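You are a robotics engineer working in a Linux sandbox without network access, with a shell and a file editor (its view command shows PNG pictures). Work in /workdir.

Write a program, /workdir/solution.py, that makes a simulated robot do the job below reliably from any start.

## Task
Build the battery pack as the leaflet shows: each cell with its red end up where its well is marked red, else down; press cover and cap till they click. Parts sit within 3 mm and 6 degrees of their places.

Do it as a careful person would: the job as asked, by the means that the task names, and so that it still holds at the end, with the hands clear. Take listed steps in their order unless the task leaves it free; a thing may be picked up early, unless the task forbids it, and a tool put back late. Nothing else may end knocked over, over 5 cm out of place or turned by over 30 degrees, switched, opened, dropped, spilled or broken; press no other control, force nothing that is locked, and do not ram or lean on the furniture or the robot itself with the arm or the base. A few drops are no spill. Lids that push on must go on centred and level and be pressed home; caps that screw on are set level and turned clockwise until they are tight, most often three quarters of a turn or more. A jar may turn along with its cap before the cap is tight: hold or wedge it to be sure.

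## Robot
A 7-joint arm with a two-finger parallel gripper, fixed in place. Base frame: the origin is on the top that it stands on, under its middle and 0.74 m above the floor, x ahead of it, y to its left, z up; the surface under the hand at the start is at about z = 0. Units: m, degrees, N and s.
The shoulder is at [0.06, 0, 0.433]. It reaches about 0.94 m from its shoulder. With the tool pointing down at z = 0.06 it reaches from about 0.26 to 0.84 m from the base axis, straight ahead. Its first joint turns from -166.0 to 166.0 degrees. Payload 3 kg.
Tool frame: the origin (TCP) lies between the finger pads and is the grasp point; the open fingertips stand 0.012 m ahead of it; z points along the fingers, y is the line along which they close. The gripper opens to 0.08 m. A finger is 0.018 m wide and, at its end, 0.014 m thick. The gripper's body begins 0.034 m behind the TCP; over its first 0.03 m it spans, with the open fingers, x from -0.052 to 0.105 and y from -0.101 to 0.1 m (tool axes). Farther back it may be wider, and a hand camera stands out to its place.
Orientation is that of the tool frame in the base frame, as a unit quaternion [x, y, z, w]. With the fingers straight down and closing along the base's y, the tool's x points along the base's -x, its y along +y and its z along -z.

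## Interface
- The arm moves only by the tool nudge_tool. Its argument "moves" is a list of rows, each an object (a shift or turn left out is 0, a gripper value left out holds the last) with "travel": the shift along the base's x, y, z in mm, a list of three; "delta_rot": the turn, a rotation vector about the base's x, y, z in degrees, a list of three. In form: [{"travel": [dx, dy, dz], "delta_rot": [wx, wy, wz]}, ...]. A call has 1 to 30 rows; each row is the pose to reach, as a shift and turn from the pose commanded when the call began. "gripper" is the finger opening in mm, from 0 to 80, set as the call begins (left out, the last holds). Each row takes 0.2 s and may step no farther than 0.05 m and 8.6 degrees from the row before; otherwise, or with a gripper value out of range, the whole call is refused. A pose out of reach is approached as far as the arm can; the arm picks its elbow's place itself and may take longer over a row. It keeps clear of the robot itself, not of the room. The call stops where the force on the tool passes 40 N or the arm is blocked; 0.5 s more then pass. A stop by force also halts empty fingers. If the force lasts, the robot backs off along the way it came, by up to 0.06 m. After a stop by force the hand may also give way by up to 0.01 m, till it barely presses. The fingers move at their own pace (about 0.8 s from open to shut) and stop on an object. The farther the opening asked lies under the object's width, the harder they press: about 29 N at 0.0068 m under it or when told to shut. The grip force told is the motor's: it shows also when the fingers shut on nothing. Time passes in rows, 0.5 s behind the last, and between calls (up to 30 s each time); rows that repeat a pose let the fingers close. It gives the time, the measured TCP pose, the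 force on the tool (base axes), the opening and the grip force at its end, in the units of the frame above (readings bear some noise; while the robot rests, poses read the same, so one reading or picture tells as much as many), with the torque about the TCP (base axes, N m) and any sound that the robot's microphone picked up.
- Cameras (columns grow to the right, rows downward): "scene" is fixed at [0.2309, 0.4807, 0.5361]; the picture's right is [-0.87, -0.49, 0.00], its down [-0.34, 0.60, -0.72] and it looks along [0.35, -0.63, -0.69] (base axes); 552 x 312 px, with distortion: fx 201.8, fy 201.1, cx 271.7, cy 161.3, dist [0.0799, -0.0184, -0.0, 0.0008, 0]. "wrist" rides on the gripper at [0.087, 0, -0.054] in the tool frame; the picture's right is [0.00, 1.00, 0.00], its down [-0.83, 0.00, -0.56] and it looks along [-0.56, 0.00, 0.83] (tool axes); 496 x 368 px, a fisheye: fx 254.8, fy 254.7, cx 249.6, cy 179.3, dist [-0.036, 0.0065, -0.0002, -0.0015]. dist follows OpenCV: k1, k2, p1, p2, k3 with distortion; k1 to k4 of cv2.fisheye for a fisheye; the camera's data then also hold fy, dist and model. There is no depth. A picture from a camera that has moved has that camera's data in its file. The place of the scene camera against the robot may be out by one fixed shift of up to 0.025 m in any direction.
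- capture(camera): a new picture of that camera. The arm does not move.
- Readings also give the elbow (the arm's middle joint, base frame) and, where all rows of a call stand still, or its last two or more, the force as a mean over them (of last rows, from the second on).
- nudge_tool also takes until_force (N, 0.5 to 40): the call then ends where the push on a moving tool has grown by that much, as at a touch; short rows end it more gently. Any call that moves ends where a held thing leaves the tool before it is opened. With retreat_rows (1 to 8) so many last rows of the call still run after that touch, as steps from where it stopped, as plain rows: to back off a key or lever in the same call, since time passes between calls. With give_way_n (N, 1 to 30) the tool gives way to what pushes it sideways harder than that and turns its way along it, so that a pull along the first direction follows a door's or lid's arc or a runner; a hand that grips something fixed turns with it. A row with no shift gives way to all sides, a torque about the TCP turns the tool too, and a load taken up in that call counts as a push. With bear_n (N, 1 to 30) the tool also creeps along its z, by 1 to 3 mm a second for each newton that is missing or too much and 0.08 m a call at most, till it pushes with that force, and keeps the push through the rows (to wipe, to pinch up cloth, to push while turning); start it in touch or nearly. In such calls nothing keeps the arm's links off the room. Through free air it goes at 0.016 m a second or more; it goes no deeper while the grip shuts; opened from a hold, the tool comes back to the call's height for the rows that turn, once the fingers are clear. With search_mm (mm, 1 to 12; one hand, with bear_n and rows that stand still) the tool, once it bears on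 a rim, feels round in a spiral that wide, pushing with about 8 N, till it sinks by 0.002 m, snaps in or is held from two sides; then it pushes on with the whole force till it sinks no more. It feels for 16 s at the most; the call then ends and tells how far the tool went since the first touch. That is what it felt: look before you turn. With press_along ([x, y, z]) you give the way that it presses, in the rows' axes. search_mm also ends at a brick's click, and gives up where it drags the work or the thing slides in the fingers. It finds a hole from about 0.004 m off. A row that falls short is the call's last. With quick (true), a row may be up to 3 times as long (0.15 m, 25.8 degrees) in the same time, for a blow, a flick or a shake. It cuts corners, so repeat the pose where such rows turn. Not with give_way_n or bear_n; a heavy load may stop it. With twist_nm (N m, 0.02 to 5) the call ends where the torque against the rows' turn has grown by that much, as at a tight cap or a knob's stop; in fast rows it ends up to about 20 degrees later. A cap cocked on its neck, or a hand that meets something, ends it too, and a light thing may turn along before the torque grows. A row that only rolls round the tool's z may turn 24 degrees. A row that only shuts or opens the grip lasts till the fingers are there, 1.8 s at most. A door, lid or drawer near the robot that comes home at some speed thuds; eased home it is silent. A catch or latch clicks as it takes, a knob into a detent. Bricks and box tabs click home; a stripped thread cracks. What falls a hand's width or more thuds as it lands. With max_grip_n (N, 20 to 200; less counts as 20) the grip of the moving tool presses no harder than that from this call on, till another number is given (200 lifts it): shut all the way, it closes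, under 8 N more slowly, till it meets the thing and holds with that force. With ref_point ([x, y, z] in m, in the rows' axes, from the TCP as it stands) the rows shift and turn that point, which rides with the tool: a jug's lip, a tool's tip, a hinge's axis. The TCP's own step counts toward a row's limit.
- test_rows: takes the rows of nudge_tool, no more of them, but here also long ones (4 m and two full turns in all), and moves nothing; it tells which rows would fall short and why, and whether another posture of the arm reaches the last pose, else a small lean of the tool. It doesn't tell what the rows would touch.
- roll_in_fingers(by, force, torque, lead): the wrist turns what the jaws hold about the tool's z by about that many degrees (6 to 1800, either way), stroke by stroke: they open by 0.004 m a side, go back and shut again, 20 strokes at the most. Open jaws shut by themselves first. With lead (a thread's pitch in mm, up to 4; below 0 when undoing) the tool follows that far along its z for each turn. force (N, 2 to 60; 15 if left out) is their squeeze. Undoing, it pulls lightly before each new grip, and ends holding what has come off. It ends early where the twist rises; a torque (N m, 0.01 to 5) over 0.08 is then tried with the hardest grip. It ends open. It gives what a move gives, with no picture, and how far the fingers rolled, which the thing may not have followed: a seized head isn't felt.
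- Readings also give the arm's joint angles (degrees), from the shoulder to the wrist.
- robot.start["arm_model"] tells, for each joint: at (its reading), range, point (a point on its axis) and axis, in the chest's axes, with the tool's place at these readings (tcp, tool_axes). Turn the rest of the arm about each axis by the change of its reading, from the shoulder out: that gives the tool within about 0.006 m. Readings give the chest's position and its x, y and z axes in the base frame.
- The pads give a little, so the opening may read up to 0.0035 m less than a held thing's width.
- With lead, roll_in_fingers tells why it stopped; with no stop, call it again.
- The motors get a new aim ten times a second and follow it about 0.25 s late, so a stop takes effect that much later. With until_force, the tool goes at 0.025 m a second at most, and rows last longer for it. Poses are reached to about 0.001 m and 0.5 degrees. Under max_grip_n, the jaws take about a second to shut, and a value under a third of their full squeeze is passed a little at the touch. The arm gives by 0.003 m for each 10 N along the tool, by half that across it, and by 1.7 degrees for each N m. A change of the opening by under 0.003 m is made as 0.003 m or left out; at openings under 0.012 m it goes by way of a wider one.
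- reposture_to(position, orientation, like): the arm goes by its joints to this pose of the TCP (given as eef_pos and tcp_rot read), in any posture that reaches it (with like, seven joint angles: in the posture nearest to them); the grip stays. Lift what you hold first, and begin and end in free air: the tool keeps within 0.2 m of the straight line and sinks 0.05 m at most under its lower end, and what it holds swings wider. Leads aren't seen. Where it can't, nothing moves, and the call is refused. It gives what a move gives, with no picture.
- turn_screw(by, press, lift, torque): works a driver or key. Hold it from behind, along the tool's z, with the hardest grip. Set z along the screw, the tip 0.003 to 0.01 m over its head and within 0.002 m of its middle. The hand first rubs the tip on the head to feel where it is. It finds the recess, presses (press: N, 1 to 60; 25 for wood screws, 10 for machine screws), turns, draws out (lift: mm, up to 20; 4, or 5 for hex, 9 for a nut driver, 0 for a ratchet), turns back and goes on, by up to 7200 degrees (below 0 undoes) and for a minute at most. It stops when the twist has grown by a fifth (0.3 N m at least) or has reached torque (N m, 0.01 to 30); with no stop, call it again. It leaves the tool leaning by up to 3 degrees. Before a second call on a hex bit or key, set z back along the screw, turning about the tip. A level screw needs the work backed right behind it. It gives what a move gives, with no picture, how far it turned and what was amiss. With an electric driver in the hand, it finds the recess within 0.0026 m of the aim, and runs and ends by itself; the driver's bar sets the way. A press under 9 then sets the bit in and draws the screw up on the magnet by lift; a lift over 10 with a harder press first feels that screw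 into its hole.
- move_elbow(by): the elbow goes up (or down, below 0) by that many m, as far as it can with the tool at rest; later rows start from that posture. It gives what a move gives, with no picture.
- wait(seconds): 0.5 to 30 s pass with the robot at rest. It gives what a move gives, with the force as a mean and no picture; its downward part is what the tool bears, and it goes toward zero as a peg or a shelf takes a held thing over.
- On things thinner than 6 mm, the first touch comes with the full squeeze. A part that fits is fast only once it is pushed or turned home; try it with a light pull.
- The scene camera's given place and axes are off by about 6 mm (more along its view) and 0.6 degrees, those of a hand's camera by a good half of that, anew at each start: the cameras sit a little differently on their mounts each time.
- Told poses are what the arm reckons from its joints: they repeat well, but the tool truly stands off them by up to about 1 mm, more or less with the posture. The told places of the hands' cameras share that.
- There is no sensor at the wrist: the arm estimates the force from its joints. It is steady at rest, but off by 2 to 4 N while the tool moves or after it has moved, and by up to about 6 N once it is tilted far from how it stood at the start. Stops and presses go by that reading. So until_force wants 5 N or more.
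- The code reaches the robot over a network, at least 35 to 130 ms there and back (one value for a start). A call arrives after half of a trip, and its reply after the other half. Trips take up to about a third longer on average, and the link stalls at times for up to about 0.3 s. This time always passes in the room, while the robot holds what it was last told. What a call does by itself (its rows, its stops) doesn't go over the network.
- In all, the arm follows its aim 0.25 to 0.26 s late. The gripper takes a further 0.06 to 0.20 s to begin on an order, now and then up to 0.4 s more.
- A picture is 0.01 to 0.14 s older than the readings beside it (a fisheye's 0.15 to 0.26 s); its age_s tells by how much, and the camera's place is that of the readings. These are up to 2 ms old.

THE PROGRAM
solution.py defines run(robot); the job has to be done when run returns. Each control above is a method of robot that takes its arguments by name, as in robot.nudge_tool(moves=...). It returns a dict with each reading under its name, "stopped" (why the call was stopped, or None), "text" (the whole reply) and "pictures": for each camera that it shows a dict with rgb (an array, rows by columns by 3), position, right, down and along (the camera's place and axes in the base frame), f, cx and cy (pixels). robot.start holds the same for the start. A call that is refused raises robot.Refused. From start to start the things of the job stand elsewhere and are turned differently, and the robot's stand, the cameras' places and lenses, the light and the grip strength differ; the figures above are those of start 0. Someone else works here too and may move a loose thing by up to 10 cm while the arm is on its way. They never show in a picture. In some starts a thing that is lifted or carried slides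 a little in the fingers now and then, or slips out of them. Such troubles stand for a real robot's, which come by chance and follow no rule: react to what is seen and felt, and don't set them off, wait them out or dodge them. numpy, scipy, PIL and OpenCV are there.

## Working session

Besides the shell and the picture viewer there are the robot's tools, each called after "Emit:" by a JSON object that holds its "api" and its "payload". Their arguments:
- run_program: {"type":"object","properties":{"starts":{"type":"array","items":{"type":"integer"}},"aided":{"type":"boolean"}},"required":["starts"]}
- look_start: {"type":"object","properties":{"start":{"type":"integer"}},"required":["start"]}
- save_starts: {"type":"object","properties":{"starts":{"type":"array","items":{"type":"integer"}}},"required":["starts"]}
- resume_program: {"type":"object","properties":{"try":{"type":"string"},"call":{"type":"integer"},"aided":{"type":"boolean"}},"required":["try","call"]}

Start 0 reads:
time: 0.0
eef_pos: [0.5336, 0.0877, 0.3548]
tcp_rot: [-0.001, 1.0, 0.0, 0.001]
wrist_force: [0.0, 0.0, 0.0]
wrist_torque: [0.0, 0.0, 0.0]
gripper_width: 0.0799
finger_force: 0.0
joint angles: [6.5, -5.5, 4.0, 137.2, 0.5, 48.2, 10.0]
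elbow: [0.1109, 0.011, 0.755]
chest position: [-0.0001, 0.0001, 0.433]
chest axes: [[1.0, -0.0004, 0.0], [0.0004, 1.0, 0.0], [0.0, 0.0, 1.0]]
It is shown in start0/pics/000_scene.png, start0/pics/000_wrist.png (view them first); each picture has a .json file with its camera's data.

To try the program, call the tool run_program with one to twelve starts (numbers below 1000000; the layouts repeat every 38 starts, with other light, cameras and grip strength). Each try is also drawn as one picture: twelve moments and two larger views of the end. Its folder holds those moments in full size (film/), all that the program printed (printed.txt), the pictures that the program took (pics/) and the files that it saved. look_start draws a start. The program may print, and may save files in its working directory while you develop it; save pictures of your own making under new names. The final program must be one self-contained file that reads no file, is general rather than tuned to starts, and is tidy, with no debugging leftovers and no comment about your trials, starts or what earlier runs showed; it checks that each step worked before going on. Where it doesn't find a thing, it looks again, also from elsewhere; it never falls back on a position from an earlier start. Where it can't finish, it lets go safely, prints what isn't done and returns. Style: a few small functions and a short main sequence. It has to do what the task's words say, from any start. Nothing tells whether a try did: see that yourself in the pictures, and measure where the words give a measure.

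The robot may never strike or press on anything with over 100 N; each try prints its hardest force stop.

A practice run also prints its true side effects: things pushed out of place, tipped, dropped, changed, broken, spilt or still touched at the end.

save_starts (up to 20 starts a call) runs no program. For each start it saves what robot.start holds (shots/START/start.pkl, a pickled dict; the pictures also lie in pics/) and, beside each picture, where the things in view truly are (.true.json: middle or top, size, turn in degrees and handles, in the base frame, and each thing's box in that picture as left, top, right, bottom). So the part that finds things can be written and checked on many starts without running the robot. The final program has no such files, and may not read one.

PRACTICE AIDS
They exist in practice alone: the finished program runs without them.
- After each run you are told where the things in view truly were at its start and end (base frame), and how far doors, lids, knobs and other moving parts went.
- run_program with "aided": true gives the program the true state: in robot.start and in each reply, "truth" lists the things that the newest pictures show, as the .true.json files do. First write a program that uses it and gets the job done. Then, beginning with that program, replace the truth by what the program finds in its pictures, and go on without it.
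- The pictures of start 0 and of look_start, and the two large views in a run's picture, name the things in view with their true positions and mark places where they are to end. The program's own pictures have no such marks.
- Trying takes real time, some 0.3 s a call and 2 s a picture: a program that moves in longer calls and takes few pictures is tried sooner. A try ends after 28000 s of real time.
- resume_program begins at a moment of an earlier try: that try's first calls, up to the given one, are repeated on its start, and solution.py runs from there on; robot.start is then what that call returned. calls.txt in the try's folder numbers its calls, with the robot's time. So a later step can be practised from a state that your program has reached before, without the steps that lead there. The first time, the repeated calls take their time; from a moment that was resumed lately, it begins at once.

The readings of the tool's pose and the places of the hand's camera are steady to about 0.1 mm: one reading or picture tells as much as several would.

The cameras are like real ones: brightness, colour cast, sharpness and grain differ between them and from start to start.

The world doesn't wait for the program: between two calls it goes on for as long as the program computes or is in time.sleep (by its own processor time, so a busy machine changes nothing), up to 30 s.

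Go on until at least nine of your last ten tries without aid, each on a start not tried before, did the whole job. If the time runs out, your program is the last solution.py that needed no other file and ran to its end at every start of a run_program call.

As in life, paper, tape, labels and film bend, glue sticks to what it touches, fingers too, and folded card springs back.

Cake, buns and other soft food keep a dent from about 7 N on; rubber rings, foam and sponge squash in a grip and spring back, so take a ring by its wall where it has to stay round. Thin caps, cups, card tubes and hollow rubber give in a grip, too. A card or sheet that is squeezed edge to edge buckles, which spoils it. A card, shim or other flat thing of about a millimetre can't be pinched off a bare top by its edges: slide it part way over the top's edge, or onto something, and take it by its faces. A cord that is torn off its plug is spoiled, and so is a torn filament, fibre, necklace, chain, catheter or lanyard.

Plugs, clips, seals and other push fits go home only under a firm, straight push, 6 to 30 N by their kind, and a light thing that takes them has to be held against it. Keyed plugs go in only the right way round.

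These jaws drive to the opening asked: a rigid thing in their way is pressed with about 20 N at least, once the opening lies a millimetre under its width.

```bash
cd /workdir; ls -laR . | head -50; cat start0/pics/*.json; nproc; free -g; python3 -c "import cv2, scipy, numpy; print(cv2.__version__, scipy.__version__, numpy.__version__)"
```

```text
.:
total 16
drwxr-xr-x  4 agent agent 4096 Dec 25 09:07 .
drwxr-xr-x 22 root  root  4096 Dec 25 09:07 ..
drwxr-xr-x  2 agent agent 4096 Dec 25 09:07 pics
drwxr-xr-x  3 agent agent 4096 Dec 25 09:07 start0

./pics:
total 8
drwxr-xr-x 2 agent agent 4096 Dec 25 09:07 .
drwxr-xr-x 4 agent agent 4096 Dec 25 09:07 ..

./start0:
total 12
drwxr-xr-x 3 agent agent 4096 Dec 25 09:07 .
drwxr-xr-x 4 agent agent 4096 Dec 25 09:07 ..
drwxr-xr-x 2 agent agent 4096 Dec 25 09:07 pics

./start0/pics:
total 620
drwxr-xr-x 2 agent agent   4096 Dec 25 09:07 .
drwxr-xr-x 3 agent agent   4096 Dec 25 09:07 ..
-rw-r--r-- 1 agent agent    275 Jan  1  1970 000_scene.json
-rw-r--r-- 1 agent agent 308384 Jan  1  1970 000_scene.png
-rw-r--r-- 1 agent agent    269 Jan  1  1970 000_wrist.json
-rw-r--r-- 1 agent agent 306962 Jan  1  1970 000_wrist.png
{"position": [0.2309, 0.4807, 0.5361], "right": [-0.8713, -0.4908, 0.0], "down": [-0.3405, 0.6045, -0.7201], "along": [0.3534, -0.6274, -0.6939], "f": 201.8, "cx": 271.7, "cy": 161.3, "fy": 201.1, "dist": [0.0799, -0.0184, -0.0, 0.0008, 0], "model": "radial", "age_s": 0.079}{"position": [0.4467, 0.0882, 0.4083], "right": [0.0001, 1.0, 0.0002], "down": [0.8264, -0.0001, 0.5631], "along": [0.5631, 0.0, -0.8264], "f": 254.8, "cx": 249.6, "cy": 179.3, "fy": 254.7, "dist": [-0.036, 0.0065, -0.0002, -0.0015], "model": "fisheye", "age_s": 0.214}2
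               total        used        free      shared  buff/cache   available
Mem:               3           0           3           0           0           3
Swap:              0           0           0
4.12.0 1.16.1 2.3.5
```

View /workdir/start0/pics/000_scene.png

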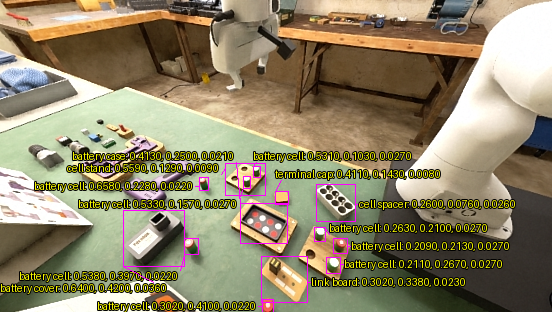

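View /workdir/start0/pics/000_wrist.png

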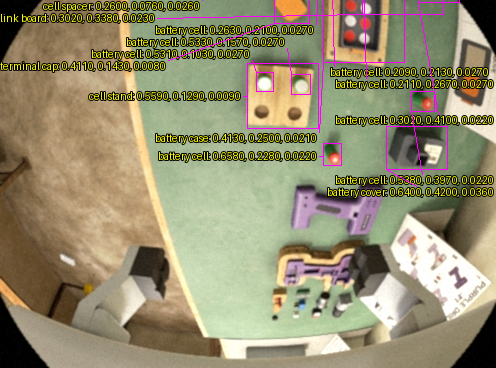

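Emit:
{"api": "save_starts", "payload": {"starts": [0,1,2,3,4,5,6,7,8,9,10,11,12,13,14,15,16,17,18,19]}}

```text
shots/0: start.pkl, pics/000_scene.true.json, pics/000_wrist.true.json
shots/1: start.pkl, pics/000_scene.true.json, pics/000_wrist.true.json
shots/2: start.pkl, pics/000_scene.true.json, pics/000_wrist.true.json
shots/3: start.pkl, pics/000_scene.true.json, pics/000_wrist.true.json
shots/4: start.pkl, pics/000_scene.true.json, pics/000_wrist.true.json
shots/5: start.pkl, pics/000_scene.true.json, pics/000_wrist.true.json
shots/6: start.pkl, pics/000_scene.true.json, pics/000_wrist.true.json
shots/7: start.pkl, pics/000_scene.true.json, pics/000_wrist.true.json
shots/8: start.pkl, pics/000_scene.true.json, pics/000_wrist.true.json
shots/9: start.pkl, pics/000_scene.true.json, pics/000_wrist.true.json
shots/10: start.pkl, pics/000_scene.true.json, pics/000_wrist.true.json
shots/11: start.pkl, pics/000_scene.true.json, pics/000_wrist.true.json
shots/12: start.pkl, pics/000_scene.true.json, pics/000_wrist.true.json
shots/13: start.pkl, pics/000_scene.true.json, pics/000_wrist.true.json
shots/14: start.pkl, pics/000_scene.true.json, pics/000_wrist.true.json
shots/15: start.pkl, pics/000_scene.true.json, pics/000_wrist.true.json
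shots/16: start.pkl, pics/000_scene.true.json, pics/000_wrist.true.json
shots/17: start.pkl, pics/000_scene.true.json, pics/000_wrist.true.json
shots/18: start.pkl, pics/000_scene.true.json, pics/000_wrist.true.json
shots/19: start.pkl, pics/000_scene.true.json, pics/000_wrist.true.json
```

Emit:
{"api": "look_start", "payload": {"start": 1}}

```text
time: 0.0
eef_pos: [0.2481, 0.3229, 0.3187]
tcp_rot: [0.001, 1.0, 0.001, 0.001]
wrist_force: [0.0, 0.0, 0.0]
wrist_torque: [0.0, 0.0, 0.0]
gripper_width: 0.08
finger_force: 0.0
joint angles: [57.4, -20.1, 2.5, 158.5, 1.3, 41.4, 59.0]
elbow: [0.04, -0.024, 0.7578]
chest position: [-0.0001, 0.0002, 0.4328]
chest axes: [[1.0, -0.0004, 0.0], [0.0004, 1.0, 0.0], [0.0, 0.0, 1.0]]
pictures: runs/002_start1/pics/000_scene.png, runs/002_start1/pics/000_wrist.png
```

```bash
cd /workdir; ls -R shots/0 runs; cat shots/0/pics/000_scene.true.json; echo; python3 -c "
import pickle
d=pickle.load(open('shots/0/start.pkl','rb'))
for k,v in d.items():
    if k=='pictures':
        for c,p in v.items(): print(c,{a:(b if a!='rgb' else b.shape) for a,b in p.items()})
    else: print(k,v)
"
```

```text
runs:
002_start1

runs/002_start1:
pics

runs/002_start1/pics:
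000_scene.json
000_scene.png
000_wrist.json
000_wrist.png

shots/0:
pics
start.pkl

shots/0/pics:
000_scene.json
000_scene.png
000_scene.true.json
000_wrist.json
000_wrist.png
000_wrist.true.json
{"time_s": 0.0, "things": [{"name": "cell spacer", "centre": [0.26, 0.076, 0.026], "size": [0.11, 0.058, 0.051], "yaw": 151.0, "tilt": 0, "foot_top_z": [0.0, 0.051], "box": [316, 184, 355, 221]}, {"name": "battery cell", "centre": [0.209, 0.213, 0.027], "size": [0.022, 0.022, 0.043], "yaw": 178.0, "tilt": 0, "foot_top_z": [0.005, 0.048], "box": [333, 238, 347, 253]}, {"name": "battery cell", "centre": [0.211, 0.267, 0.027], "size": [0.022, 0.022, 0.043], "yaw": 178.0, "tilt": 180, "foot_top_z": [0.005, 0.048], "box": [326, 257, 340, 273]}, {"name": "battery cell", "centre": [0.302, 0.41, 0.022], "size": [0.022, 0.022, 0.043], "yaw": -150.0, "tilt": 0, "foot_top_z": [0.0, 0.043], "box": [262, 299, 273, 317]}, {"name": "battery cell", "centre": [0.263, 0.21, 0.027], "size": [0.022, 0.022, 0.043], "yaw": 178.0, "tilt": 180, "foot_top_z": [0.005, 0.048], "box": [314, 227, 325, 241]}, {"name": "battery cell", "centre": [0.531, 0.103, 0.027], "size": [0.022, 0.022, 0.043], "yaw": 178.0, "tilt": 180, "foot_top_z": [0.005, 0.048], "box": [253, 166, 260, 177]}, {"name": "battery cell", "centre": [0.658, 0.228, 0.022], "size": [0.022, 0.022, 0.043], "yaw": 109.0, "tilt": 0, "foot_top_z": [0.0, 0.043], "box": [199, 177, 208, 190]}, {"name": "battery cell", "centre": [0.533, 0.157, 0.027], "size": [0.022, 0.022, 0.043], "yaw": 178.0, "tilt": 180, "foot_top_z": [0.005, 0.048], "box": [243, 176, 250, 188]}, {"name": "battery cell", "centre": [0.538, 0.397, 0.022], "size": [0.022, 0.022, 0.043], "yaw": -161.0, "tilt": 0, "foot_top_z": [0.0, 0.043], "box": [184, 238, 198, 254]}, {"name": "link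 board", "centre": [0.302, 0.338, 0.023], "size": [0.104, 0.052, 0.046], "yaw": -6.0, "tilt": 0, "foot_top_z": [0.0, 0.046], "box": [261, 256, 307, 302]}, {"name": "battery cover", "centre": [0.64, 0.42, 0.036], "size": [0.118, 0.066, 0.072], "yaw": -93.0, "tilt": 0, "foot_top_z": [0.0, 0.072], "box": [123, 210, 184, 266]}, {"name": "terminal cap", "centre": [0.411, 0.143, 0.008], "size": [0.041, 0.037, 0.015], "yaw": 35.0, "tilt": 0, "foot_top_z": [0.0, 0.015], "box": [275, 191, 288, 204]}, {"name": "cell stand", "centre": [0.559, 0.129, 0.009], "size": [0.1, 0.1, 0.017], "yaw": -2.0, "tilt": 0, "foot_top_z": [0.0, 0.017], "box": [225, 163, 265, 195]}, {"name": "battery case", "centre": [0.413, 0.25, 0.021], "size": [0.123, 0.066, 0.022], "yaw": 0.0, "tilt": 0, "foot_top_z": [0.01, 0.032], "box": [240, 203, 287, 243]}]}
stopped None
text time: 0.0
eef_pos: [0.5336, 0.0877, 0.3548]
tcp_rot: [-0.001, 1.0, 0.0, 0.001]
wrist_force: [0.0, 0.0, 0.0]
wrist_torque: [0.0, 0.0, 0.0]
gripper_width: 0.0799
finger_force: 0.0
joint angles: [6.5, -5.5, 4.0, 137.2, 0.5, 48.2, 10.0]
elbow: [0.1109, 0.011, 0.755]
chest position: [-0.0001, 0.0001, 0.433]
chest axes: [[1.0, -0.0004, 0.0], [0.0004, 1.0, 0.0], [0.0, 0.0, 1.0]]
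time 0.0
eef_pos [0.5336, 0.0877, 0.3548]
tcp_rot [-0.001, 1.0, 0.0, 0.001]
wrist_force [0.0, 0.0, 0.0]
wrist_torque [0.0, 0.0, 0.0]
gripper_width 0.0799
finger_force 0.0
joint angles [6.5, -5.5, 4.0, 137.2, 0.5, 48.2, 10.0]
elbow [0.1109, 0.011, 0.755]
chest position [-0.0001, 0.0001, 0.433]
chest axes [[1.0, -0.0004, 0.0], [0.0004, 1.0, 0.0], [0.0, 0.0, 1.0]]
scene {'position': array([0.2309, 0.4807, 0.5361]), 'right': array([-0.8713, -0.4908,  0.    ]), 'down': array([-0.3405,  0.6045, -0.7201]), 'along': array([ 0.3534, -0.6274, -0.6939]), 'f': 201.8, 'cx': 271.7, 'cy': 161.3, 'fy': 201.1, 'dist': array([ 0.0799, -0.0184, -0.    ,  0.0008,  0.    ]), 'model': 'radial', 'age_s': 0.079, 'rgb': (312, 552, 3)}
wrist {'position': array([0.4467, 0.0882, 0.4083]), 'right': array([1.e-04, 1.e+00, 2.e-04]), 'down': array([ 8.264e-01, -1.000e-04,  5.631e-01]), 'along': array([ 0.5631,  0.    , -0.8264]), 'f': 254.8, 'cx': 249.6, 'cy': 179.3, 'fy': 254.7, 'dist': array([-0.036 ,  0.0065, -0.0002, -0.0015]), 'model': 'fisheye', 'age_s': 0.214, 'rgb': (368, 496, 3)}
arm_model {'at': [6.54, -5.52, 3.96, 137.22, 0.52, 48.21, 10.05], 'range': [[-164.0, 164.0], [-99.0, 99.0], [-164.0, 164.0], [6.0, 174.0], [-164.0, 164.0], [-33.0, 179.0], [-209.0, 119.0]], 'point': [[0.06, 0.0, 0.0], [0.06, 0.0, 0.0], [0.0298, -0.0035, 0.3146], [0.1105, 0.0115, 0.3225], [0.4466, 0.0724, 0.1286], [0.4466, 0.0724, 0.1286], [0.5334, 0.0879, 0.0218]], 'axis': [[0.0, 0.0, 1.0], [-0.1138, 0.9935, 0.0], [-0.0956, -0.011, 0.9954], [-0.1818, 0.9833, -0.0066], [0.735, 0.1314, -0.6653], [-0.1758, 0.9844, 0.0002], [0.0015, 0.0005, -1.0]], 'slides': [False, False, False, False, False, False, False], 'tcp': [0.5336, 0.0879, -0.0782], 'tool_axes': [[-1.0, -0.0014, -0.0015], [-0.0014, 1.0, 0.0005], [0.0015, 0.0005,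 -1.0]]}
```

View /workdir/runs/002_start1/pics/000_scene.png

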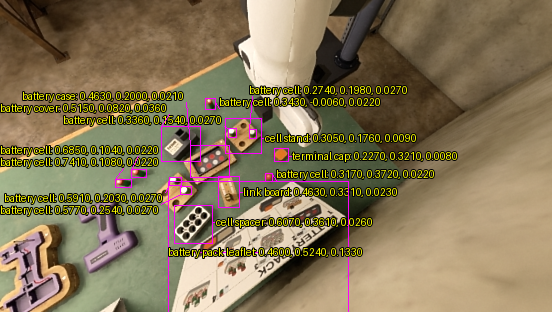

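View /workdir/runs/002_start1/pics/000_wrist.png

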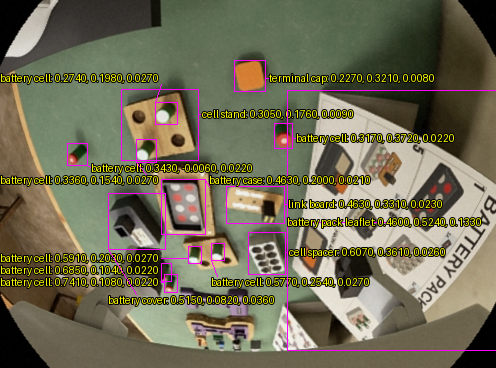

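Emit:
{"api": "save_starts", "payload": {"starts": [20,21,22,23,24,25,26,27,28,29,30,31,32,33,34,35,36,37]}}

```text
shots/20: start.pkl, pics/000_scene.true.json, pics/000_wrist.true.json
shots/21: start.pkl, pics/000_scene.true.json, pics/000_wrist.true.json
shots/22: start.pkl, pics/000_scene.true.json, pics/000_wrist.true.json
shots/23: start.pkl, pics/000_scene.true.json, pics/000_wrist.true.json
shots/24: start.pkl, pics/000_scene.true.json, pics/000_wrist.true.json
shots/25: start.pkl, pics/000_scene.true.json, pics/000_wrist.true.json
shots/26: start.pkl, pics/000_scene.true.json, pics/000_wrist.true.json
shots/27: start.pkl, pics/000_scene.true.json, pics/000_wrist.true.json
shots/28: start.pkl, pics/000_scene.true.json, pics/000_wrist.true.json
shots/29: start.pkl, pics/000_scene.true.json, pics/000_wrist.true.json
shots/30: start.pkl, pics/000_scene.true.json, pics/000_wrist.true.json
shots/31: start.pkl, pics/000_scene.true.json, pics/000_wrist.true.json
shots/32: start.pkl, pics/000_scene.true.json, pics/000_wrist.true.json
shots/33: start.pkl, pics/000_scene.true.json, pics/000_wrist.true.json
shots/34: start.pkl, pics/000_scene.true.json, pics/000_wrist.true.json
shots/35: start.pkl, pics/000_scene.true.json, pics/000_wrist.true.json
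shots/36: start.pkl, pics/000_scene.true.json, pics/000_wrist.true.json
shots/37: start.pkl, pics/000_scene.true.json, pics/000_wrist.true.json
```

```bash
cd /workdir; mkdir -p v; cat > summ.py <<'E'
import json,pickle,sys
for s in range(38):
    d=pickle.load(open(f'shots/{s}/start.pkl','rb'))
    th={}
    for c in ('scene','wrist'):
        for t in json.load(open(f'shots/{s}/pics/000_{c}.true.json'))['things']:
            th[(t['name'],tuple(t['centre']))]=t
    print('==',s,d['eef_pos'],d['pictures']['scene']['position'], len([k for k in th if k[0]=='battery cell']))
    for k in sorted(th):
        t=th[k]
        if t['name']!='battery cell': print('   ',t['name'],t['centre'],t['size'],t['yaw'],t['tilt'],t['foot_top_z'], {a:b for a,b in t.items() if a not in('name','centre','size','yaw','tilt','foot_top_z','box')} or '')
    print('    cells',[(tuple(th[k]['centre']),th[k]['tilt']) for k in sorted(th) if k[0]=='battery cell'])
E
python3 summ.py | head -130
```

```text
== 0 [0.5336, 0.0877, 0.3548] [0.2309 0.4807 0.5361] 8
    battery case [0.413, 0.25, 0.021] [0.123, 0.066, 0.022] 0.0 0 [0.01, 0.032] 
    battery cover [0.64, 0.42, 0.036] [0.118, 0.066, 0.072] -93.0 0 [0.0, 0.072] 
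    cell spacer [0.26, 0.076, 0.026] [0.11, 0.058, 0.051] 151.0 0 [0.0, 0.051] 
    cell stand [0.559, 0.129, 0.009] [0.1, 0.1, 0.017] -2.0 0 [0.0, 0.017] 
    link board [0.302, 0.338, 0.023] [0.104, 0.052, 0.046] -6.0 0 [0.0, 0.046] 
    terminal cap [0.411, 0.143, 0.008] [0.041, 0.037, 0.015] 35.0 0 [0.0, 0.015] 
    cells [((0.209, 0.213, 0.027), 0), ((0.211, 0.267, 0.027), 180), ((0.263, 0.21, 0.027), 180), ((0.302, 0.41, 0.022), 0), ((0.531, 0.103, 0.027), 180), ((0.533, 0.157, 0.027), 180), ((0.538, 0.397, 0.022), 0), ((0.658, 0.228, 0.022), 0)]
== 1 [0.2481, 0.3229, 0.3187] [0.3953 0.4929 0.6879] 8
    battery case [0.463, 0.2, 0.021] [0.123, 0.066, 0.022] 0.0 0 [0.01, 0.032] 
    battery cover [0.515, 0.082, 0.036] [0.118, 0.066, 0.072] -161.0 0 [0.0, 0.072] 
    battery pack leaflet [0.46, 0.524, 0.133] [0.42, 0.193, 0.265] 0.0 0 [0.0, 0.265] 
    cell spacer [0.607, 0.361, 0.026] [0.11, 0.058, 0.051] -163.0 0 [0.0, 0.051] 
    cell stand [0.305, 0.176, 0.009] [0.1, 0.1, 0.017] 9.0 0 [0.0, 0.017] 
    link board [0.463, 0.331, 0.023] [0.104, 0.052, 0.046] 78.0 0 [0.0, 0.046] 
    terminal cap [0.227, 0.321, 0.008] [0.041, 0.037, 0.015] 12.0 0 [0.0, 0.015] 
    cells [((0.274, 0.198, 0.027), 180), ((0.317, 0.372, 0.022), 0), ((0.336, 0.154, 0.027), 180), ((0.343, -0.006, 0.022), 0), ((0.577, 0.254, 0.027), 180), ((0.591, 0.203, 0.027), 180), ((0.685, 0.104, 0.022), 0), ((0.741, 0.108, 0.022), 0)]
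== 2 [0.4826, 0.0481, 0.2702] [ 0.2131 -0.6272  0.5379] 8
    battery case [0.463, 0.2, 0.021] [0.123, 0.066, 0.022] 0.0 0 [0.01, 0.032] 
    battery cover [0.664, 0.328, 0.036] [0.118, 0.066, 0.072] -48.0 0 [0.0, 0.072] 
    cell spacer [0.172, 0.322, 0.026] [0.11, 0.058, 0.051] 80.0 0 [0.0, 0.051] 
    cell stand [0.25, 0.186, 0.009] [0.1, 0.1, 0.017] -11.0 0 [0.0, 0.017] 
    cell stand [0.613, 0.06, 0.009] [0.1, 0.1, 0.017] 7.0 0 [0.0, 0.017] 
    link board [0.497, 0.351, 0.023] [0.104, 0.052, 0.046] -159.0 0 [0.0, 0.046] 
    terminal cap [0.34, 0.292, 0.008] [0.041, 0.037, 0.015] 165.0 0 [0.0, 0.015] 
    cells [((0.229, 0.218, 0.027), 180), ((0.271, 0.154, 0.027), 180), ((0.409, 0.076, 0.022), 0), ((0.487, 0.101, 0.022), 0), ((0.583, 0.084, 0.027), 180), ((0.589, 0.03, 0.027), 180), ((0.591, 0.231, 0.022), 0), ((0.717, 0.179, 0.022), 0)]
== 3 [0.0182, -0.4714, 0.3274] [ 0.399  -0.6321  0.6925] 8
    battery case [0.2, -0.363, 0.021] [0.123, 0.066, 0.022] -90.0 0 [0.01, 0.032] 
    battery cover [0.384, -0.587, 0.036] [0.118, 0.066, 0.072] -39.0 0 [0.0, 0.072] 
    cell spacer [0.23, -0.162, 0.026] [0.11, 0.058, 0.051] 92.0 0 [0.0, 0.051] 
    cell stand [0.044, -0.281, 0.009] [0.1, 0.1, 0.017] -92.0 0 [0.0, 0.017] 
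    cell stand [0.183, -0.538, 0.009] [0.1, 0.1, 0.017] -63.0 0 [0.0, 0.017] 
    link board [0.328, -0.447, 0.023] [0.104, 0.052, 0.046] -106.0 0 [0.0, 0.046] 
    terminal cap [0.354, -0.06, 0.008] [0.041, 0.037, 0.015] 37.0 0 [0.0, 0.015] 
    cells [((0.016, -0.307, 0.027), 180), ((0.024, -0.465, 0.022), 0), ((0.055, -0.521, 0.022), 0), ((0.072, -0.255, 0.027), 180), ((0.13, -0.245, 0.022), 0), ((0.147, -0.526, 0.027), 180), ((0.195, -0.502, 0.027), 180), ((0.263, -0.322, 0.022), 0)]
== 4 [0.4832, 0.0452, 0.3452] [ 0.3939 -0.6266  0.6984] 8
    battery case [0.463, 0.15, 0.021] [0.123, 0.066, 0.022] 0.0 0 [0.01, 0.032] 
    battery cover [0.614, 0.272, 0.036] [0.118, 0.066, 0.072] -135.0 0 [0.0, 0.072] 
    cell spacer [0.422, 0.009, 0.026] [0.11, 0.058, 0.051] 64.0 0 [0.0, 0.051] 
    cell stand [0.27, 0.152, 0.009] [0.1, 0.1, 0.017] -15.0 0 [0.0, 0.017] 
    cell stand [0.632, 0.119, 0.009] [0.1, 0.1, 0.017] 7.0 0 [0.0, 0.017] 
    link board [0.353, 0.289, 0.023] [0.104, 0.052, 0.046] 112.0 0 [0.0, 0.046] 
    terminal cap [0.14, 0.306, 0.008] [0.041, 0.037, 0.015] -160.0 0 [0.0, 0.015] 
    cells [((0.251, 0.185, 0.027), 180), ((0.289, 0.119, 0.027), 180), ((0.305, 0.046, 0.022), 0), ((0.46, 0.233, 0.022), 0), ((0.548, -0.006, 0.022), 0), ((0.602, 0.142, 0.027), 180), ((0.609, 0.089, 0.027), 180), ((0.728, 0.079, 0.022), 0)]
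== 5 [0.5114, -0.0474, 0.3257] [0.0686 0.4956 0.6933] 8
    battery cover [0.545, 0.404, 0.036] [0.118, 0.066, 0.072] -34.0 0 [0.0, 0.072] 
    cell spacer [0.195, 0.373, 0.026] [0.11, 0.058, 0.051] -121.0 0 [0.0, 0.051] 
    cell stand [0.262, 0.118, 0.009] [0.1, 0.1, 0.017] 13.0 0 [0.0, 0.017] 
    cell stand [0.519, 0.216, 0.009] [0.1, 0.1, 0.017] -11.0 0 [0.0, 0.017] 
    link board [0.325, 0.397, 0.023] [0.104, 0.052, 0.046] -162.0 0 [0.0, 0.046] 
    terminal cap [0.077, 0.354, 0.008] [0.041, 0.037, 0.015] -123.0 0 [0.0, 0.015] 
    cells [((0.216, 0.278, 0.022), 0), ((0.23, 0.138, 0.027), 180), ((0.289, 0.016, 0.022), 0), ((0.294, 0.097, 0.027), 180), ((0.488, 0.195, 0.027), 180), ((0.493, 0.023, 0.022), 0), ((0.498, 0.248, 0.027), 180), ((0.54, 0.313, 0.022), 0)]
== 6 [0.504, -0.0844, 0.3491] [ 0.2402 -0.6439  0.695 ] 8
    battery case [0.463, 0.2, 0.021] [0.123, 0.066, 0.022] 0.0 0 [0.01, 0.032] 
    battery cover [0.616, 0.325, 0.036] [0.118, 0.066, 0.072] 31.0 0 [0.0, 0.072] 
    cell spacer [0.294, 0.301, 0.026] [0.11, 0.058, 0.051] 33.0 0 [0.0, 0.051] 
    cell stand [0.556, 0.072, 0.009] [0.1, 0.1, 0.017] 15.0 0 [0.0, 0.017] 
    link board [0.428, 0.362, 0.023] [0.104, 0.052, 0.046] -18.0 0 [0.0, 0.046] 
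    terminal cap [0.177, 0.328, 0.008] [0.041, 0.037, 0.015] -19.0 0 [0.0, 0.015] 
    cells [((0.216, 0.044, 0.022), 0), ((0.226, 0.187, 0.027), 180), ((0.283, 0.135, 0.027), 180), ((0.425, 0.29, 0.022), 0), ((0.523, 0.091, 0.027), 180), ((0.538, 0.039, 0.027), 180), ((0.65, 0.152, 0.022), 0), ((0.704, 0.142, 0.022), 0)]
== 7 [0.4516, 0.2726, 0.2616] [ 0.0452 -0.6296  0.6949] 8
    battery case [0.309, -0.044, 0.021] [0.123, 0.066, 0.022] -135.0 0 [0.01, 0.032] 
    battery cover [0.244, -0.273, 0.036] [0.118, 0.066, 0.072] 51.0 0 [0.0, 0.072] 
    cell spacer [0.579, 0.261, 0.026] [0.11, 0.058, 0.051] 136.0 0 [0.0, 0.051] 
    cell stand [0.262, 0.099, 0.009] [0.1, 0.1, 0.017] -141.0 0 [0.0, 0.017] 
    link board [0.391, -0.124, 0.023] [0.104, 0.052, 0.046] 61.0 0 [0.0, 0.046] 
    terminal cap [0.611, 0.053, 0.008] [0.041, 0.037, 0.015] -120.0 0 [0.0, 0.015] 
    cells [((0.097, -0.225, 0.022), 0), ((0.172, -0.246, 0.022), 0), ((0.172, -0.089, 0.027), 180), ((0.186, -0.142, 0.027), 180), ((0.224, 0.103, 0.027), 180), ((0.3, 0.095, 0.027), 180), ((0.356, 0.199, 0.022), 0), ((0.487, -0.02, 0.022), 0)]
== 8 [0.0003, 0.3872, 0.2984] [0.3923 0.489  0.5298] 8
    battery case [0.186, 0.468, 0.021] [0.123, 0.066, 0.022] 45.0 0 [0.01, 0.032] 
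    battery cover [0.277, 0.746, 0.036] [0.118, 0.066, 0.072] 130.0 0 [0.0, 0.072] 
    battery pack leaflet [0.032, 0.77, 0.133] [0.42, 0.193, 0.265] 45.0 0 [0.0, 0.265] 
    cell spacer [-0.004, 0.506, 0.026] [0.11, 0.058, 0.051] -142.0 0 [0.0, 0.051] 
    cell stand [0.226, 0.322, 0.009] [0.1, 0.1, 0.017] 34.0 0 [0.0, 0.017] 
    link board [0.124, 0.61, 0.023] [0.104, 0.052, 0.046] -7.0 0 [0.0, 0.046] 
    terminal cap [-0.139, 0.295, 0.008] [0.041, 0.037, 0.015] -8.0 0 [0.0, 0.015] 
    cells [((0.062, 0.401, 0.022), 0), ((0.074, 0.311, 0.022), 0), ((0.189, 0.329, 0.027), 180), ((0.195, 0.658, 0.022), 0), ((0.264, 0.315, 0.027), 180), ((0.286, 0.576, 0.027), 180), ((0.33, 0.545, 0.027), 180), ((0.487, 0.573, 0.022), 0)]
== 9 [0.1815, 0.4032, 0.2658] [0.3921 0.4896 0.5296] 8
    battery case [0.413, 0.2, 0.021] [0.123, 0.066, 0.022] 0.0 0 [0.01, 0.032] 
    battery cover [0.633, 0.245, 0.036] [0.118, 0.066, 0.072] -11.0 0 [0.0, 0.072] 
    battery pack leaflet [0.47, 0.524, 0.133] [0.42, 0.193, 0.265] -1.0 0 [0.0, 0.265] 
    cell spacer [0.141, 0.338, 0.026] [0.11, 0.058, 0.051] -40.0 0 [0.0, 0.051] 
    cell stand [0.211, 0.19, 0.009] [0.1, 0.1, 0.017] 18.0 0 [0.0, 0.017] 
    link board [0.442, 0.336, 0.023] [0.104, 0.052, 0.046] 116.0 0 [0.0, 0.046] 
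    terminal cap [0.398, 0.083, 0.008] [0.041, 0.037, 0.015] 124.0 0 [0.0, 0.015] 
    cells [((0.177, 0.207, 0.027), 180), ((0.245, 0.172, 0.027), 180), ((0.304, 0.051, 0.022), 0), ((0.522, 0.299, 0.022), 0), ((0.524, 0.095, 0.027), 180), ((0.534, 0.148, 0.027), 180), ((0.63, -0.044, 0.022), 0), ((0.679, 0.159, 0.022), 0)]
== 10 [0.479, -0.0797, 0.3052] [0.2333 0.4858 0.5335] 8
    battery case [0.463, 0.25, 0.021] [0.123, 0.066, 0.022] 0.0 0 [0.01, 0.032] 
    battery cover [0.524, 0.048, 0.036] [0.118, 0.066, 0.072] -169.0 0 [0.0, 0.072] 
    cell spacer [0.337, 0.398, 0.026] [0.11, 0.058, 0.051] -97.0 0 [0.0, 0.051] 
    link board [0.464, 0.402, 0.023] [0.104, 0.052, 0.046] -36.0 0 [0.0, 0.046] 
    terminal cap [0.243, 0.427, 0.008] [0.041, 0.037, 0.015] -53.0 0 [0.0, 0.015] 
    cells [((0.263, 0.242, 0.027), 180), ((0.284, 0.296, 0.022), 0), ((0.317, 0.188, 0.027), 180), ((0.37, 0.112, 0.022), 0), ((0.6, 0.297, 0.027), 180), ((0.601, 0.243, 0.027), 180), ((0.692, 0.15, 0.022), 0), ((0.717, 0.386, 0.022), 0)]
== 11 [0.3751, 0.3803, 0.3354] [0.072  0.4985 0.5359] 8
    battery case [0.463, 0.25, 0.021] [0.123, 0.066, 0.022] 0.0 0 [0.01, 0.032] 
    battery cover [0.638, 0.307, 0.036] [0.118, 0.066, 0.072] 2.0 0 [0.0, 0.072] 
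    battery pack leaflet [0.46, 0.574, 0.133] [0.42, 0.193, 0.265] 0.0 0 [0.0, 0.265] 
    cell spacer [0.228, 0.383, 0.026] [0.11, 0.058, 0.051] 111.0 0 [0.0, 0.051] 
    cell stand [0.394, 0.095, 0.009] [0.1, 0.1, 0.017] -11.0 0 [0.0, 0.017] 
    link board [0.467, 0.383, 0.023] [0.104, 0.052, 0.046] 33.0 0 [0.0, 0.046] 
    terminal cap [0.225, 0.261, 0.008] [0.041, 0.037, 0.015] 38.0 0 [0.0, 0.015] 
    cells [((0.302, 0.061, 0.022), 0), ((0.373, 0.127, 0.027), 180), ((0.415, 0.063, 0.027), 180), ((0.576, 0.14, 0.027), 180), ((0.583, 0.194, 0.027), 180), ((0.634, 0.405, 0.022), 0), ((0.73, 0.331, 0.022), 0), ((0.732, 0.246, 0.022), 0)]
== 12 [0.5347, -0.0853, 0.2753] [0.3982 0.481  0.6932] 8
    battery case [0.463, 0.2, 0.021] [0.123, 0.066, 0.022] 0.0 0 [0.01, 0.032] 
    battery cover [0.495, 0.064, 0.036] [0.118, 0.066, 0.072] -75.0 0 [0.0, 0.072] 
    cell spacer [0.333, 0.324, 0.026] [0.11, 0.058, 0.051] -11.0 0 [0.0, 0.051] 
    cell stand [0.313, 0.092, 0.009] [0.1, 0.1, 0.017] -28.0 0 [0.0, 0.017] 
    cell stand [0.623, 0.087, 0.009] [0.1, 0.1, 0.017] 6.0 0 [0.0, 0.017] 
    link board [0.529, 0.344, 0.023] [0.104, 0.052, 0.046] 119.0 0 [0.0, 0.046] 
    terminal cap [0.178, 0.336, 0.008] [0.041, 0.037, 0.015] -81.0 0 [0.0, 0.015] 
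    cells [((0.271, 0.236, 0.022), 0), ((0.276, 0.081, 0.027), 0), ((0.302, 0.128, 0.027), 180), ((0.324, 0.055, 0.027), 180), ((0.594, 0.112, 0.027), 180), ((0.599, 0.058, 0.027), 180), ((0.664, 0.222, 0.022), 0), ((0.731, 0.213, 0.022), 0)]
== 13 [0.4539, 0.1699, 0.2857] [ 0.0448 -0.6313  0.6935] 8
    battery case [0.362, -0.15, 0.021] [0.123, 0.066, 0.022] -45.0 0 [0.01, 0.032] 
    battery cover [0.5, -0.276, 0.036] [0.118, 0.066, 0.072] 139.0 0 [0.0, 0.072] 
    battery pack leaflet [0.569, 0.094, 0.133] [0.42, 0.193, 0.265] -44.0 0 [0.0, 0.265] 
    cell spacer [0.279, 0.079, 0.026] [0.11, 0.058, 0.051] 163.0 0 [0.0, 0.051] 
    cell stand [0.22, -0.068, 0.009] [0.1, 0.1, 0.017] -49.0 0 [0.0, 0.017] 
    link board [0.467, -0.065, 0.023] [0.104, 0.052, 0.046] -153.0 0 [0.0, 0.046] 
    terminal cap [0.18, -0.171, 0.008] [0.041, 0.037, 0.015] -97.0 0 [0.0, 0.015] 
    cells [((0.127, -0.209, 0.022), 0), ((0.218, -0.106, 0.027), 180), ((0.223, -0.03, 0.027), 180), ((0.332, -0.352, 0.027), 180), ((0.359, -0.305, 0.027), 180), ((0.429, -0.466, 0.022), 0), ((0.575, -0.119, 0.022), 0), ((0.582, -0.183, 0.022), 0)]
== 14 [0.3469, 0.3253, 0.2548] [ 0.2296 -0.6265  0.6999] 8
    battery case [0.413, 0.25, 0.021] [0.123, 0.066, 0.022] 0.0 0 [0.01, 0.032] 
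    battery cover [0.622, 0.378, 0.036] [0.118, 0.066, 0.072] 1.0 0 [0.0, 0.072] 
    battery pack leaflet [0.413, 0.574, 0.133] [0.42, 0.193, 0.265] -2.0 0 [0.0, 0.265] 
    cell spacer [0.452, 0.091, 0.026] [0.11, 0.058, 0.051] -2.0 0 [0.0, 0.051] 
    cell stand [0.2, 0.311, 0.009] [0.1, 0.1, 0.017] -7.0 0 [0.0, 0.017] 
    cell stand [0.592, 0.208, 0.009] [0.1, 0.1, 0.017] 6.0 0 [0.0, 0.017] 
    link board [0.342, 0.385, 0.023] [0.104, 0.052, 0.046] 15.0 0 [0.0, 0.046] 
    terminal cap [0.192, 0.415, 0.008] [0.041, 0.037, 0.015] 160.0 0 [0.0, 0.015] 
    cells [((0.177, 0.341, 0.027), 180), ((0.224, 0.281, 0.027), 180), ((0.275, 0.132, 0.022), 0), ((0.496, 0.393, 0.022), 0), ((0.524, 0.303, 0.022), 0), ((0.562, 0.232, 0.027), 180), ((0.568, 0.178, 0.027), 180), ((0.679, 0.142, 0.022), 0)]Traceback (most recent call last):
  File "/workdir/summ.py", line 12, in <module>
    print('    cells',[(tuple(th[k]['centre']),th[k]['tilt']) for k in sorted(th) if k[0]=='battery cell'])
    ~~~~~^^^^^^^^^^^^^^^^^^^^^^^^^^^^^^^^^^^^^^^^^^^^^^^^^^^^^^^^^^^^^^^^^^^^^^^^^^^^^^^^^^^^^^^^^^^^^^^^^^
BrokenPipeError: [Errno 32] Broken pipe
```

```bash
cd /workdir; cat > mont.py <<'E'
import pickle,sys,cv2,numpy as np
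def load(s): return pickle.load(open(f'shots/{s}/start.pkl','rb'))
if __name__=='__main__':
    cam=sys.argv[1]; sc=float(sys.argv[2]); nc=int(sys.argv[3]); ss=[int(x) for x in sys.argv[4:]]
    ims=[]
    for s in ss:
        im=load(s)['pictures'][cam]['rgb'][:,:,::-1].copy()
        im=cv2.resize(im,None,fx=sc,fy=sc,interpolation=cv2.INTER_CUBIC)
        cv2.putText(im,str(s),(5,20),0,0.7,(0,255,255),2)
        ims.append(im)
    H=max(i.shape[0] for i in ims);W=max(i.shape[1] for i in ims)
    ims=[cv2.copyMakeBorder(i,0,H-i.shape[0],0,W-i.shape[1],0) for i in ims]
    while len(ims)%nc: ims.append(ims[0]*0)
    cv2.imwrite('v/m.png',np.vstack([np.hstack(ims[i:i+nc]) for i in range(0,len(ims),nc)]))
E
python3 mont.py wrist 2 2 0 1 9 11; cp v/m.png v/m1.png; python3 mont.py scene 1.8 2 0 1 9 11 8 14; python3 - <<'E'
import pickle
for s in range(38):
    d=pickle.load(open(f'shots/{s}/start.pkl','rb'))
    print(s,d['eef_pos'],d['tcp_rot'],[(c,p['rgb'].shape[:2],p['f'],p['model']) for c,p in d['pictures'].items()], d['pictures']['scene']['position'], d['chest position'])
E
```

```text
0 [0.5336, 0.0877, 0.3548] [-0.001, 1.0, 0.0, 0.001] [('scene', (312, 552), 201.8, 'radial'), ('wrist', (368, 496), 254.8, 'fisheye')] [0.2309 0.4807 0.5361] [-0.0001, 0.0001, 0.433]
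1 [0.2481, 0.3229, 0.3187] [0.001, 1.0, 0.001, 0.001] [('scene', (312, 552), 192.0, 'radial'), ('wrist', (368, 496), 254.8, 'fisheye')] [0.3953 0.4929 0.6879] [-0.0001, 0.0002, 0.4328]
2 [0.4826, 0.0481, 0.2702] [0.0, 1.0, 0.0, 0.0] [('scene', (312, 552), 224.4, 'radial'), ('wrist', (368, 496), 254.8, 'fisheye')] [ 0.2131 -0.6272  0.5379] [-0.0002, 0.0, 0.433]
3 [0.0182, -0.4714, 0.3274] [-0.002, 1.0, -0.001, 0.0] [('scene', (312, 552), 204.0, 'radial'), ('wrist', (368, 496), 254.8, 'fisheye')] [ 0.399  -0.6321  0.6925] [0.0, 0.0, 0.4331]
4 [0.4832, 0.0452, 0.3452] [0.001, 1.0, 0.0, 0.0] [('scene', (312, 552), 213.5, 'radial'), ('wrist', (368, 496), 254.8, 'fisheye')] [ 0.3939 -0.6266  0.6984] [-0.0, 0.0, 0.433]
5 [0.5114, -0.0474, 0.3257] [0.001, 1.0, 0.0, 0.0] [('scene', (312, 552), 201.8, 'radial'), ('wrist', (368, 496), 254.8, 'fisheye')] [0.0686 0.4956 0.6933] [-0.0001, 0.0002, 0.4329]
6 [0.504, -0.0844, 0.3491] [0.0, 1.0, 0.0, 0.0] [('scene', (312, 552), 165.6, 'radial'), ('wrist', (368, 496), 254.8, 'fisheye')] [ 0.2402 -0.6439  0.695 ] [0.0001, 0.0, 0.433]
7 [0.4516, 0.2726, 0.2616] [-0.001, 1.0, 0.0, 0.001] [('scene', (312, 552), 250.3, 'radial'), ('wrist', (368, 496), 254.8, 'fisheye')] [ 0.0452 -0.6296  0.6949] [-0.0001, 0.0001, 0.4329]
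8 [0.0003, 0.3872, 0.2984] [0.0, 1.0, 0.0, 0.0] [('scene', (312, 552), 165.6, 'radial'), ('wrist', (368, 496), 254.8, 'fisheye')] [0.3923 0.489  0.5298] [-0.0, -0.0, 0.433]
9 [0.1815, 0.4032, 0.2658] [0.001, 1.0, 0.0, 0.0] [('scene', (312, 552), 253.1, 'radial'), ('wrist', (368, 496), 254.8, 'fisheye')] [0.3921 0.4896 0.5296] [0.0001, 0.0, 0.4331]
10 [0.479, -0.0797, 0.3052] [0.001, 1.0, 0.0, 0.001] [('scene', (312, 552), 176.7, 'radial'), ('wrist', (368, 496), 254.8, 'fisheye')] [0.2333 0.4858 0.5335] [0.0001, 0.0001, 0.4329]
11 [0.3751, 0.3803, 0.3354] [0.001, 1.0, 0.0, 0.0] [('scene', (312, 552), 192.0, 'radial'), ('wrist', (368, 496), 254.8, 'fisheye')] [0.072  0.4985 0.5359] [0.0001, 0.0, 0.4329]
12 [0.5347, -0.0853, 0.2753] [0.0, 1.0, 0.0, 0.0] [('scene', (312, 552), 195.8, 'radial'), ('wrist', (368, 496), 254.8, 'fisheye')] [0.3982 0.481  0.6932] [-0.0003, 0.0, 0.4329]
13 [0.4539, 0.1699, 0.2857] [0.0, 1.0, 0.0, -0.001] [('scene', (312, 552), 214.8, 'radial'), ('wrist', (368, 496), 254.8, 'fisheye')] [ 0.0448 -0.6313  0.6935] [0.0001, 0.0001, 0.4329]
14 [0.3469, 0.3253, 0.2548] [0.0, 1.0, 0.0, 0.0] [('scene', (312, 552), 211.2, 'radial'), ('wrist', (368, 496), 254.8, 'fisheye')] [ 0.2296 -0.6265  0.6999] [-0.0001, -0.0, 0.433]
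15 [0.0506, 0.4496, 0.247] [0.0, 1.0, 0.0, 0.0] [('scene', (312, 552), 193.3, 'radial'), ('wrist', (368, 496), 254.8, 'fisheye')] [0.2184 0.492  0.5278] [0.0001, 0.0, 0.433]
16 [0.4633, -0.0765, 0.3278] [0.001, 1.0, 0.0, 0.0] [('scene', (312, 552), 165.6, 'radial'), ('wrist', (368, 496), 254.8, 'fisheye')] [0.2359 0.4886 0.5337] [0.0001, -0.0, 0.4329]
17 [0.4735, -0.1048, 0.2899] [0.0, 1.0, 0.0, 0.0] [('scene', (312, 552), 238.8, 'radial'), ('wrist', (368, 496), 254.8, 'fisheye')] [ 0.0586 -0.6291  0.6964] [0.0001, -0.0001, 0.4331]
18 [0.309, 0.4071, 0.324] [0.0, 1.0, 0.0, 0.0] [('scene', (312, 552), 203.5, 'radial'), ('wrist', (368, 496), 254.8, 'fisheye')] [ 0.4174 -0.632   0.6995] [-0.0, -0.0001, 0.4329]
19 [-0.0424, 0.3832, 0.3384] [0.0, 1.0, 0.0, 0.0] [('scene', (312, 552), 189.8, 'radial'), ('wrist', (368, 496), 254.8, 'fisheye')] [0.3846 0.6457 0.6911] [-0.0002, 0.0001, 0.4329]
20 [0.5068, 0.2227, 0.33] [0.0, 1.0, 0.0, 0.0] [('scene', (312, 552), 205.6, 'radial'), ('wrist', (368, 496), 254.8, 'fisheye')] [0.2184 0.4843 0.691 ] [0.0001, 0.0001, 0.4331]
21 [0.2752, 0.4123, 0.3544] [0.0, 1.0, 0.001, 0.0] [('scene', (312, 552), 235.8, 'radial'), ('wrist', (368, 496), 254.8, 'fisheye')] [ 0.4103 -0.6227  0.7074] [-0.0001, 0.0001, 0.433]
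22 [0.3003, 0.3815, 0.3124] [0.0, 1.0, 0.001, 0.0] [('scene', (312, 552), 190.9, 'radial'), ('wrist', (368, 496), 254.8, 'fisheye')] [ 0.384  -0.4812  0.699 ] [-0.0, 0.0, 0.4328]
23 [0.473, 0.1073, 0.3227] [0.0, 1.0, 0.0, 0.0] [('scene', (312, 552), 165.6, 'radial'), ('wrist', (368, 496), 254.8, 'fisheye')] [0.0666 0.4945 0.5321] [-0.0001, 0.0, 0.4331]
24 [0.0982, 0.4037, 0.2799] [-0.001, 1.0, -0.001, 0.0] [('scene', (312, 552), 191.5, 'radial'), ('wrist', (368, 496), 254.8, 'fisheye')] [0.3838 0.6471 0.5314] [-0.0002, -0.0, 0.4332]
25 [0.1425, 0.4118, 0.3258] [0.001, 1.0, 0.0, 0.0] [('scene', (312, 552), 189.7, 'radial'), ('wrist', (368, 496), 254.8, 'fisheye')] [0.3985 0.4855 0.6903] [-0.0002, -0.0, 0.4329]
26 [0.5155, 0.2178, 0.2998] [0.001, 1.0, 0.0, 0.0] [('scene', (312, 552), 219.2, 'radial'), ('wrist', (368, 496), 254.8, 'fisheye')] [0.0611 0.4806 0.5361] [-0.0002, 0.0, 0.4331]
27 [0.4735, 0.2989, 0.3158] [0.0, 1.0, 0.0, 0.001] [('scene', (312, 552), 234.8, 'radial'), ('wrist', (368, 496), 254.8, 'fisheye')] [0.2303 0.4828 0.5341] [0.0001, 0.0, 0.4329]
28 [0.4819, -0.0546, 0.3339] [0.0, 1.0, 0.0, 0.0] [('scene', (312, 552), 165.6, 'radial'), ('wrist', (368, 496), 254.8, 'fisheye')] [0.3965 0.4792 0.6951] [-0.0001, -0.0001, 0.4331]
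29 [0.4854, 0.0016, 0.2818] [0.001, 1.0, 0.0, 0.0] [('scene', (312, 552), 225.0, 'radial'), ('wrist', (368, 496), 254.8, 'fisheye')] [0.071  0.5012 0.695 ] [0.0001, -0.0, 0.4331]
30 [0.4854, -0.0059, 0.3306] [0.0, 1.0, 0.0, 0.001] [('scene', (312, 552), 233.2, 'radial'), ('wrist', (368, 496), 254.8, 'fisheye')] [0.3946 0.4872 0.69  ] [0.0001, -0.0, 0.4331]
31 [0.1218, 0.5089, 0.3434] [0.0, 1.0, 0.0, 0.0] [('scene', (312, 552), 165.6, 'radial'), ('wrist', (368, 496), 254.8, 'fisheye')] [0.2306 0.4827 0.6943] [-0.0001, -0.0, 0.433]
32 [0.3464, 0.3289, 0.2937] [0.0, 1.0, 0.0, 0.0] [('scene', (312, 552), 185.2, 'radial'), ('wrist', (368, 496), 254.8, 'fisheye')] [0.0518 0.4835 0.5315] [0.0, 0.0, 0.4331]
33 [0.4875, 0.0302, 0.2945] [0.0, 1.0, 0.0, 0.0] [('scene', (312, 552), 235.0, 'radial'), ('wrist', (368, 496), 254.8, 'fisheye')] [0.3994 0.4845 0.6909] [0.0, -0.0001, 0.4328]
34 [0.4991, -0.2536, 0.2522] [0.0, 1.0, 0.0, 0.0] [('scene', (312, 552), 217.8, 'radial'), ('wrist', (368, 496), 254.8, 'fisheye')] [0.0454 0.6271 0.6974] [-0.0, -0.0, 0.433]
35 [0.2892, 0.3734, 0.3215] [-0.001, 1.0, 0.001, 0.001] [('scene', (312, 552), 196.3, 'radial'), ('wrist', (368, 496), 254.8, 'fisheye')] [ 0.4123 -0.6229  0.7096] [-0.0002, -0.0001, 0.4331]
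36 [0.5092, -0.0818, 0.3132] [0.001, 1.0, -0.001, 0.0] [('scene', (312, 552), 244.7, 'radial'), ('wrist', (368, 496), 254.8, 'fisheye')] [ 0.2292 -0.4803  0.6957] [-0.0001, -0.0, 0.4328]
37 [0.4576, -0.1616, 0.3196] [0.0, 1.0, 0.0, 0.0] [('scene', (312, 552), 202.6, 'radial'), ('wrist', (368, 496), 254.8, 'fisheye')] [0.2245 0.4783 0.536 ] [-0.0001, -0.0001, 0.433]
```

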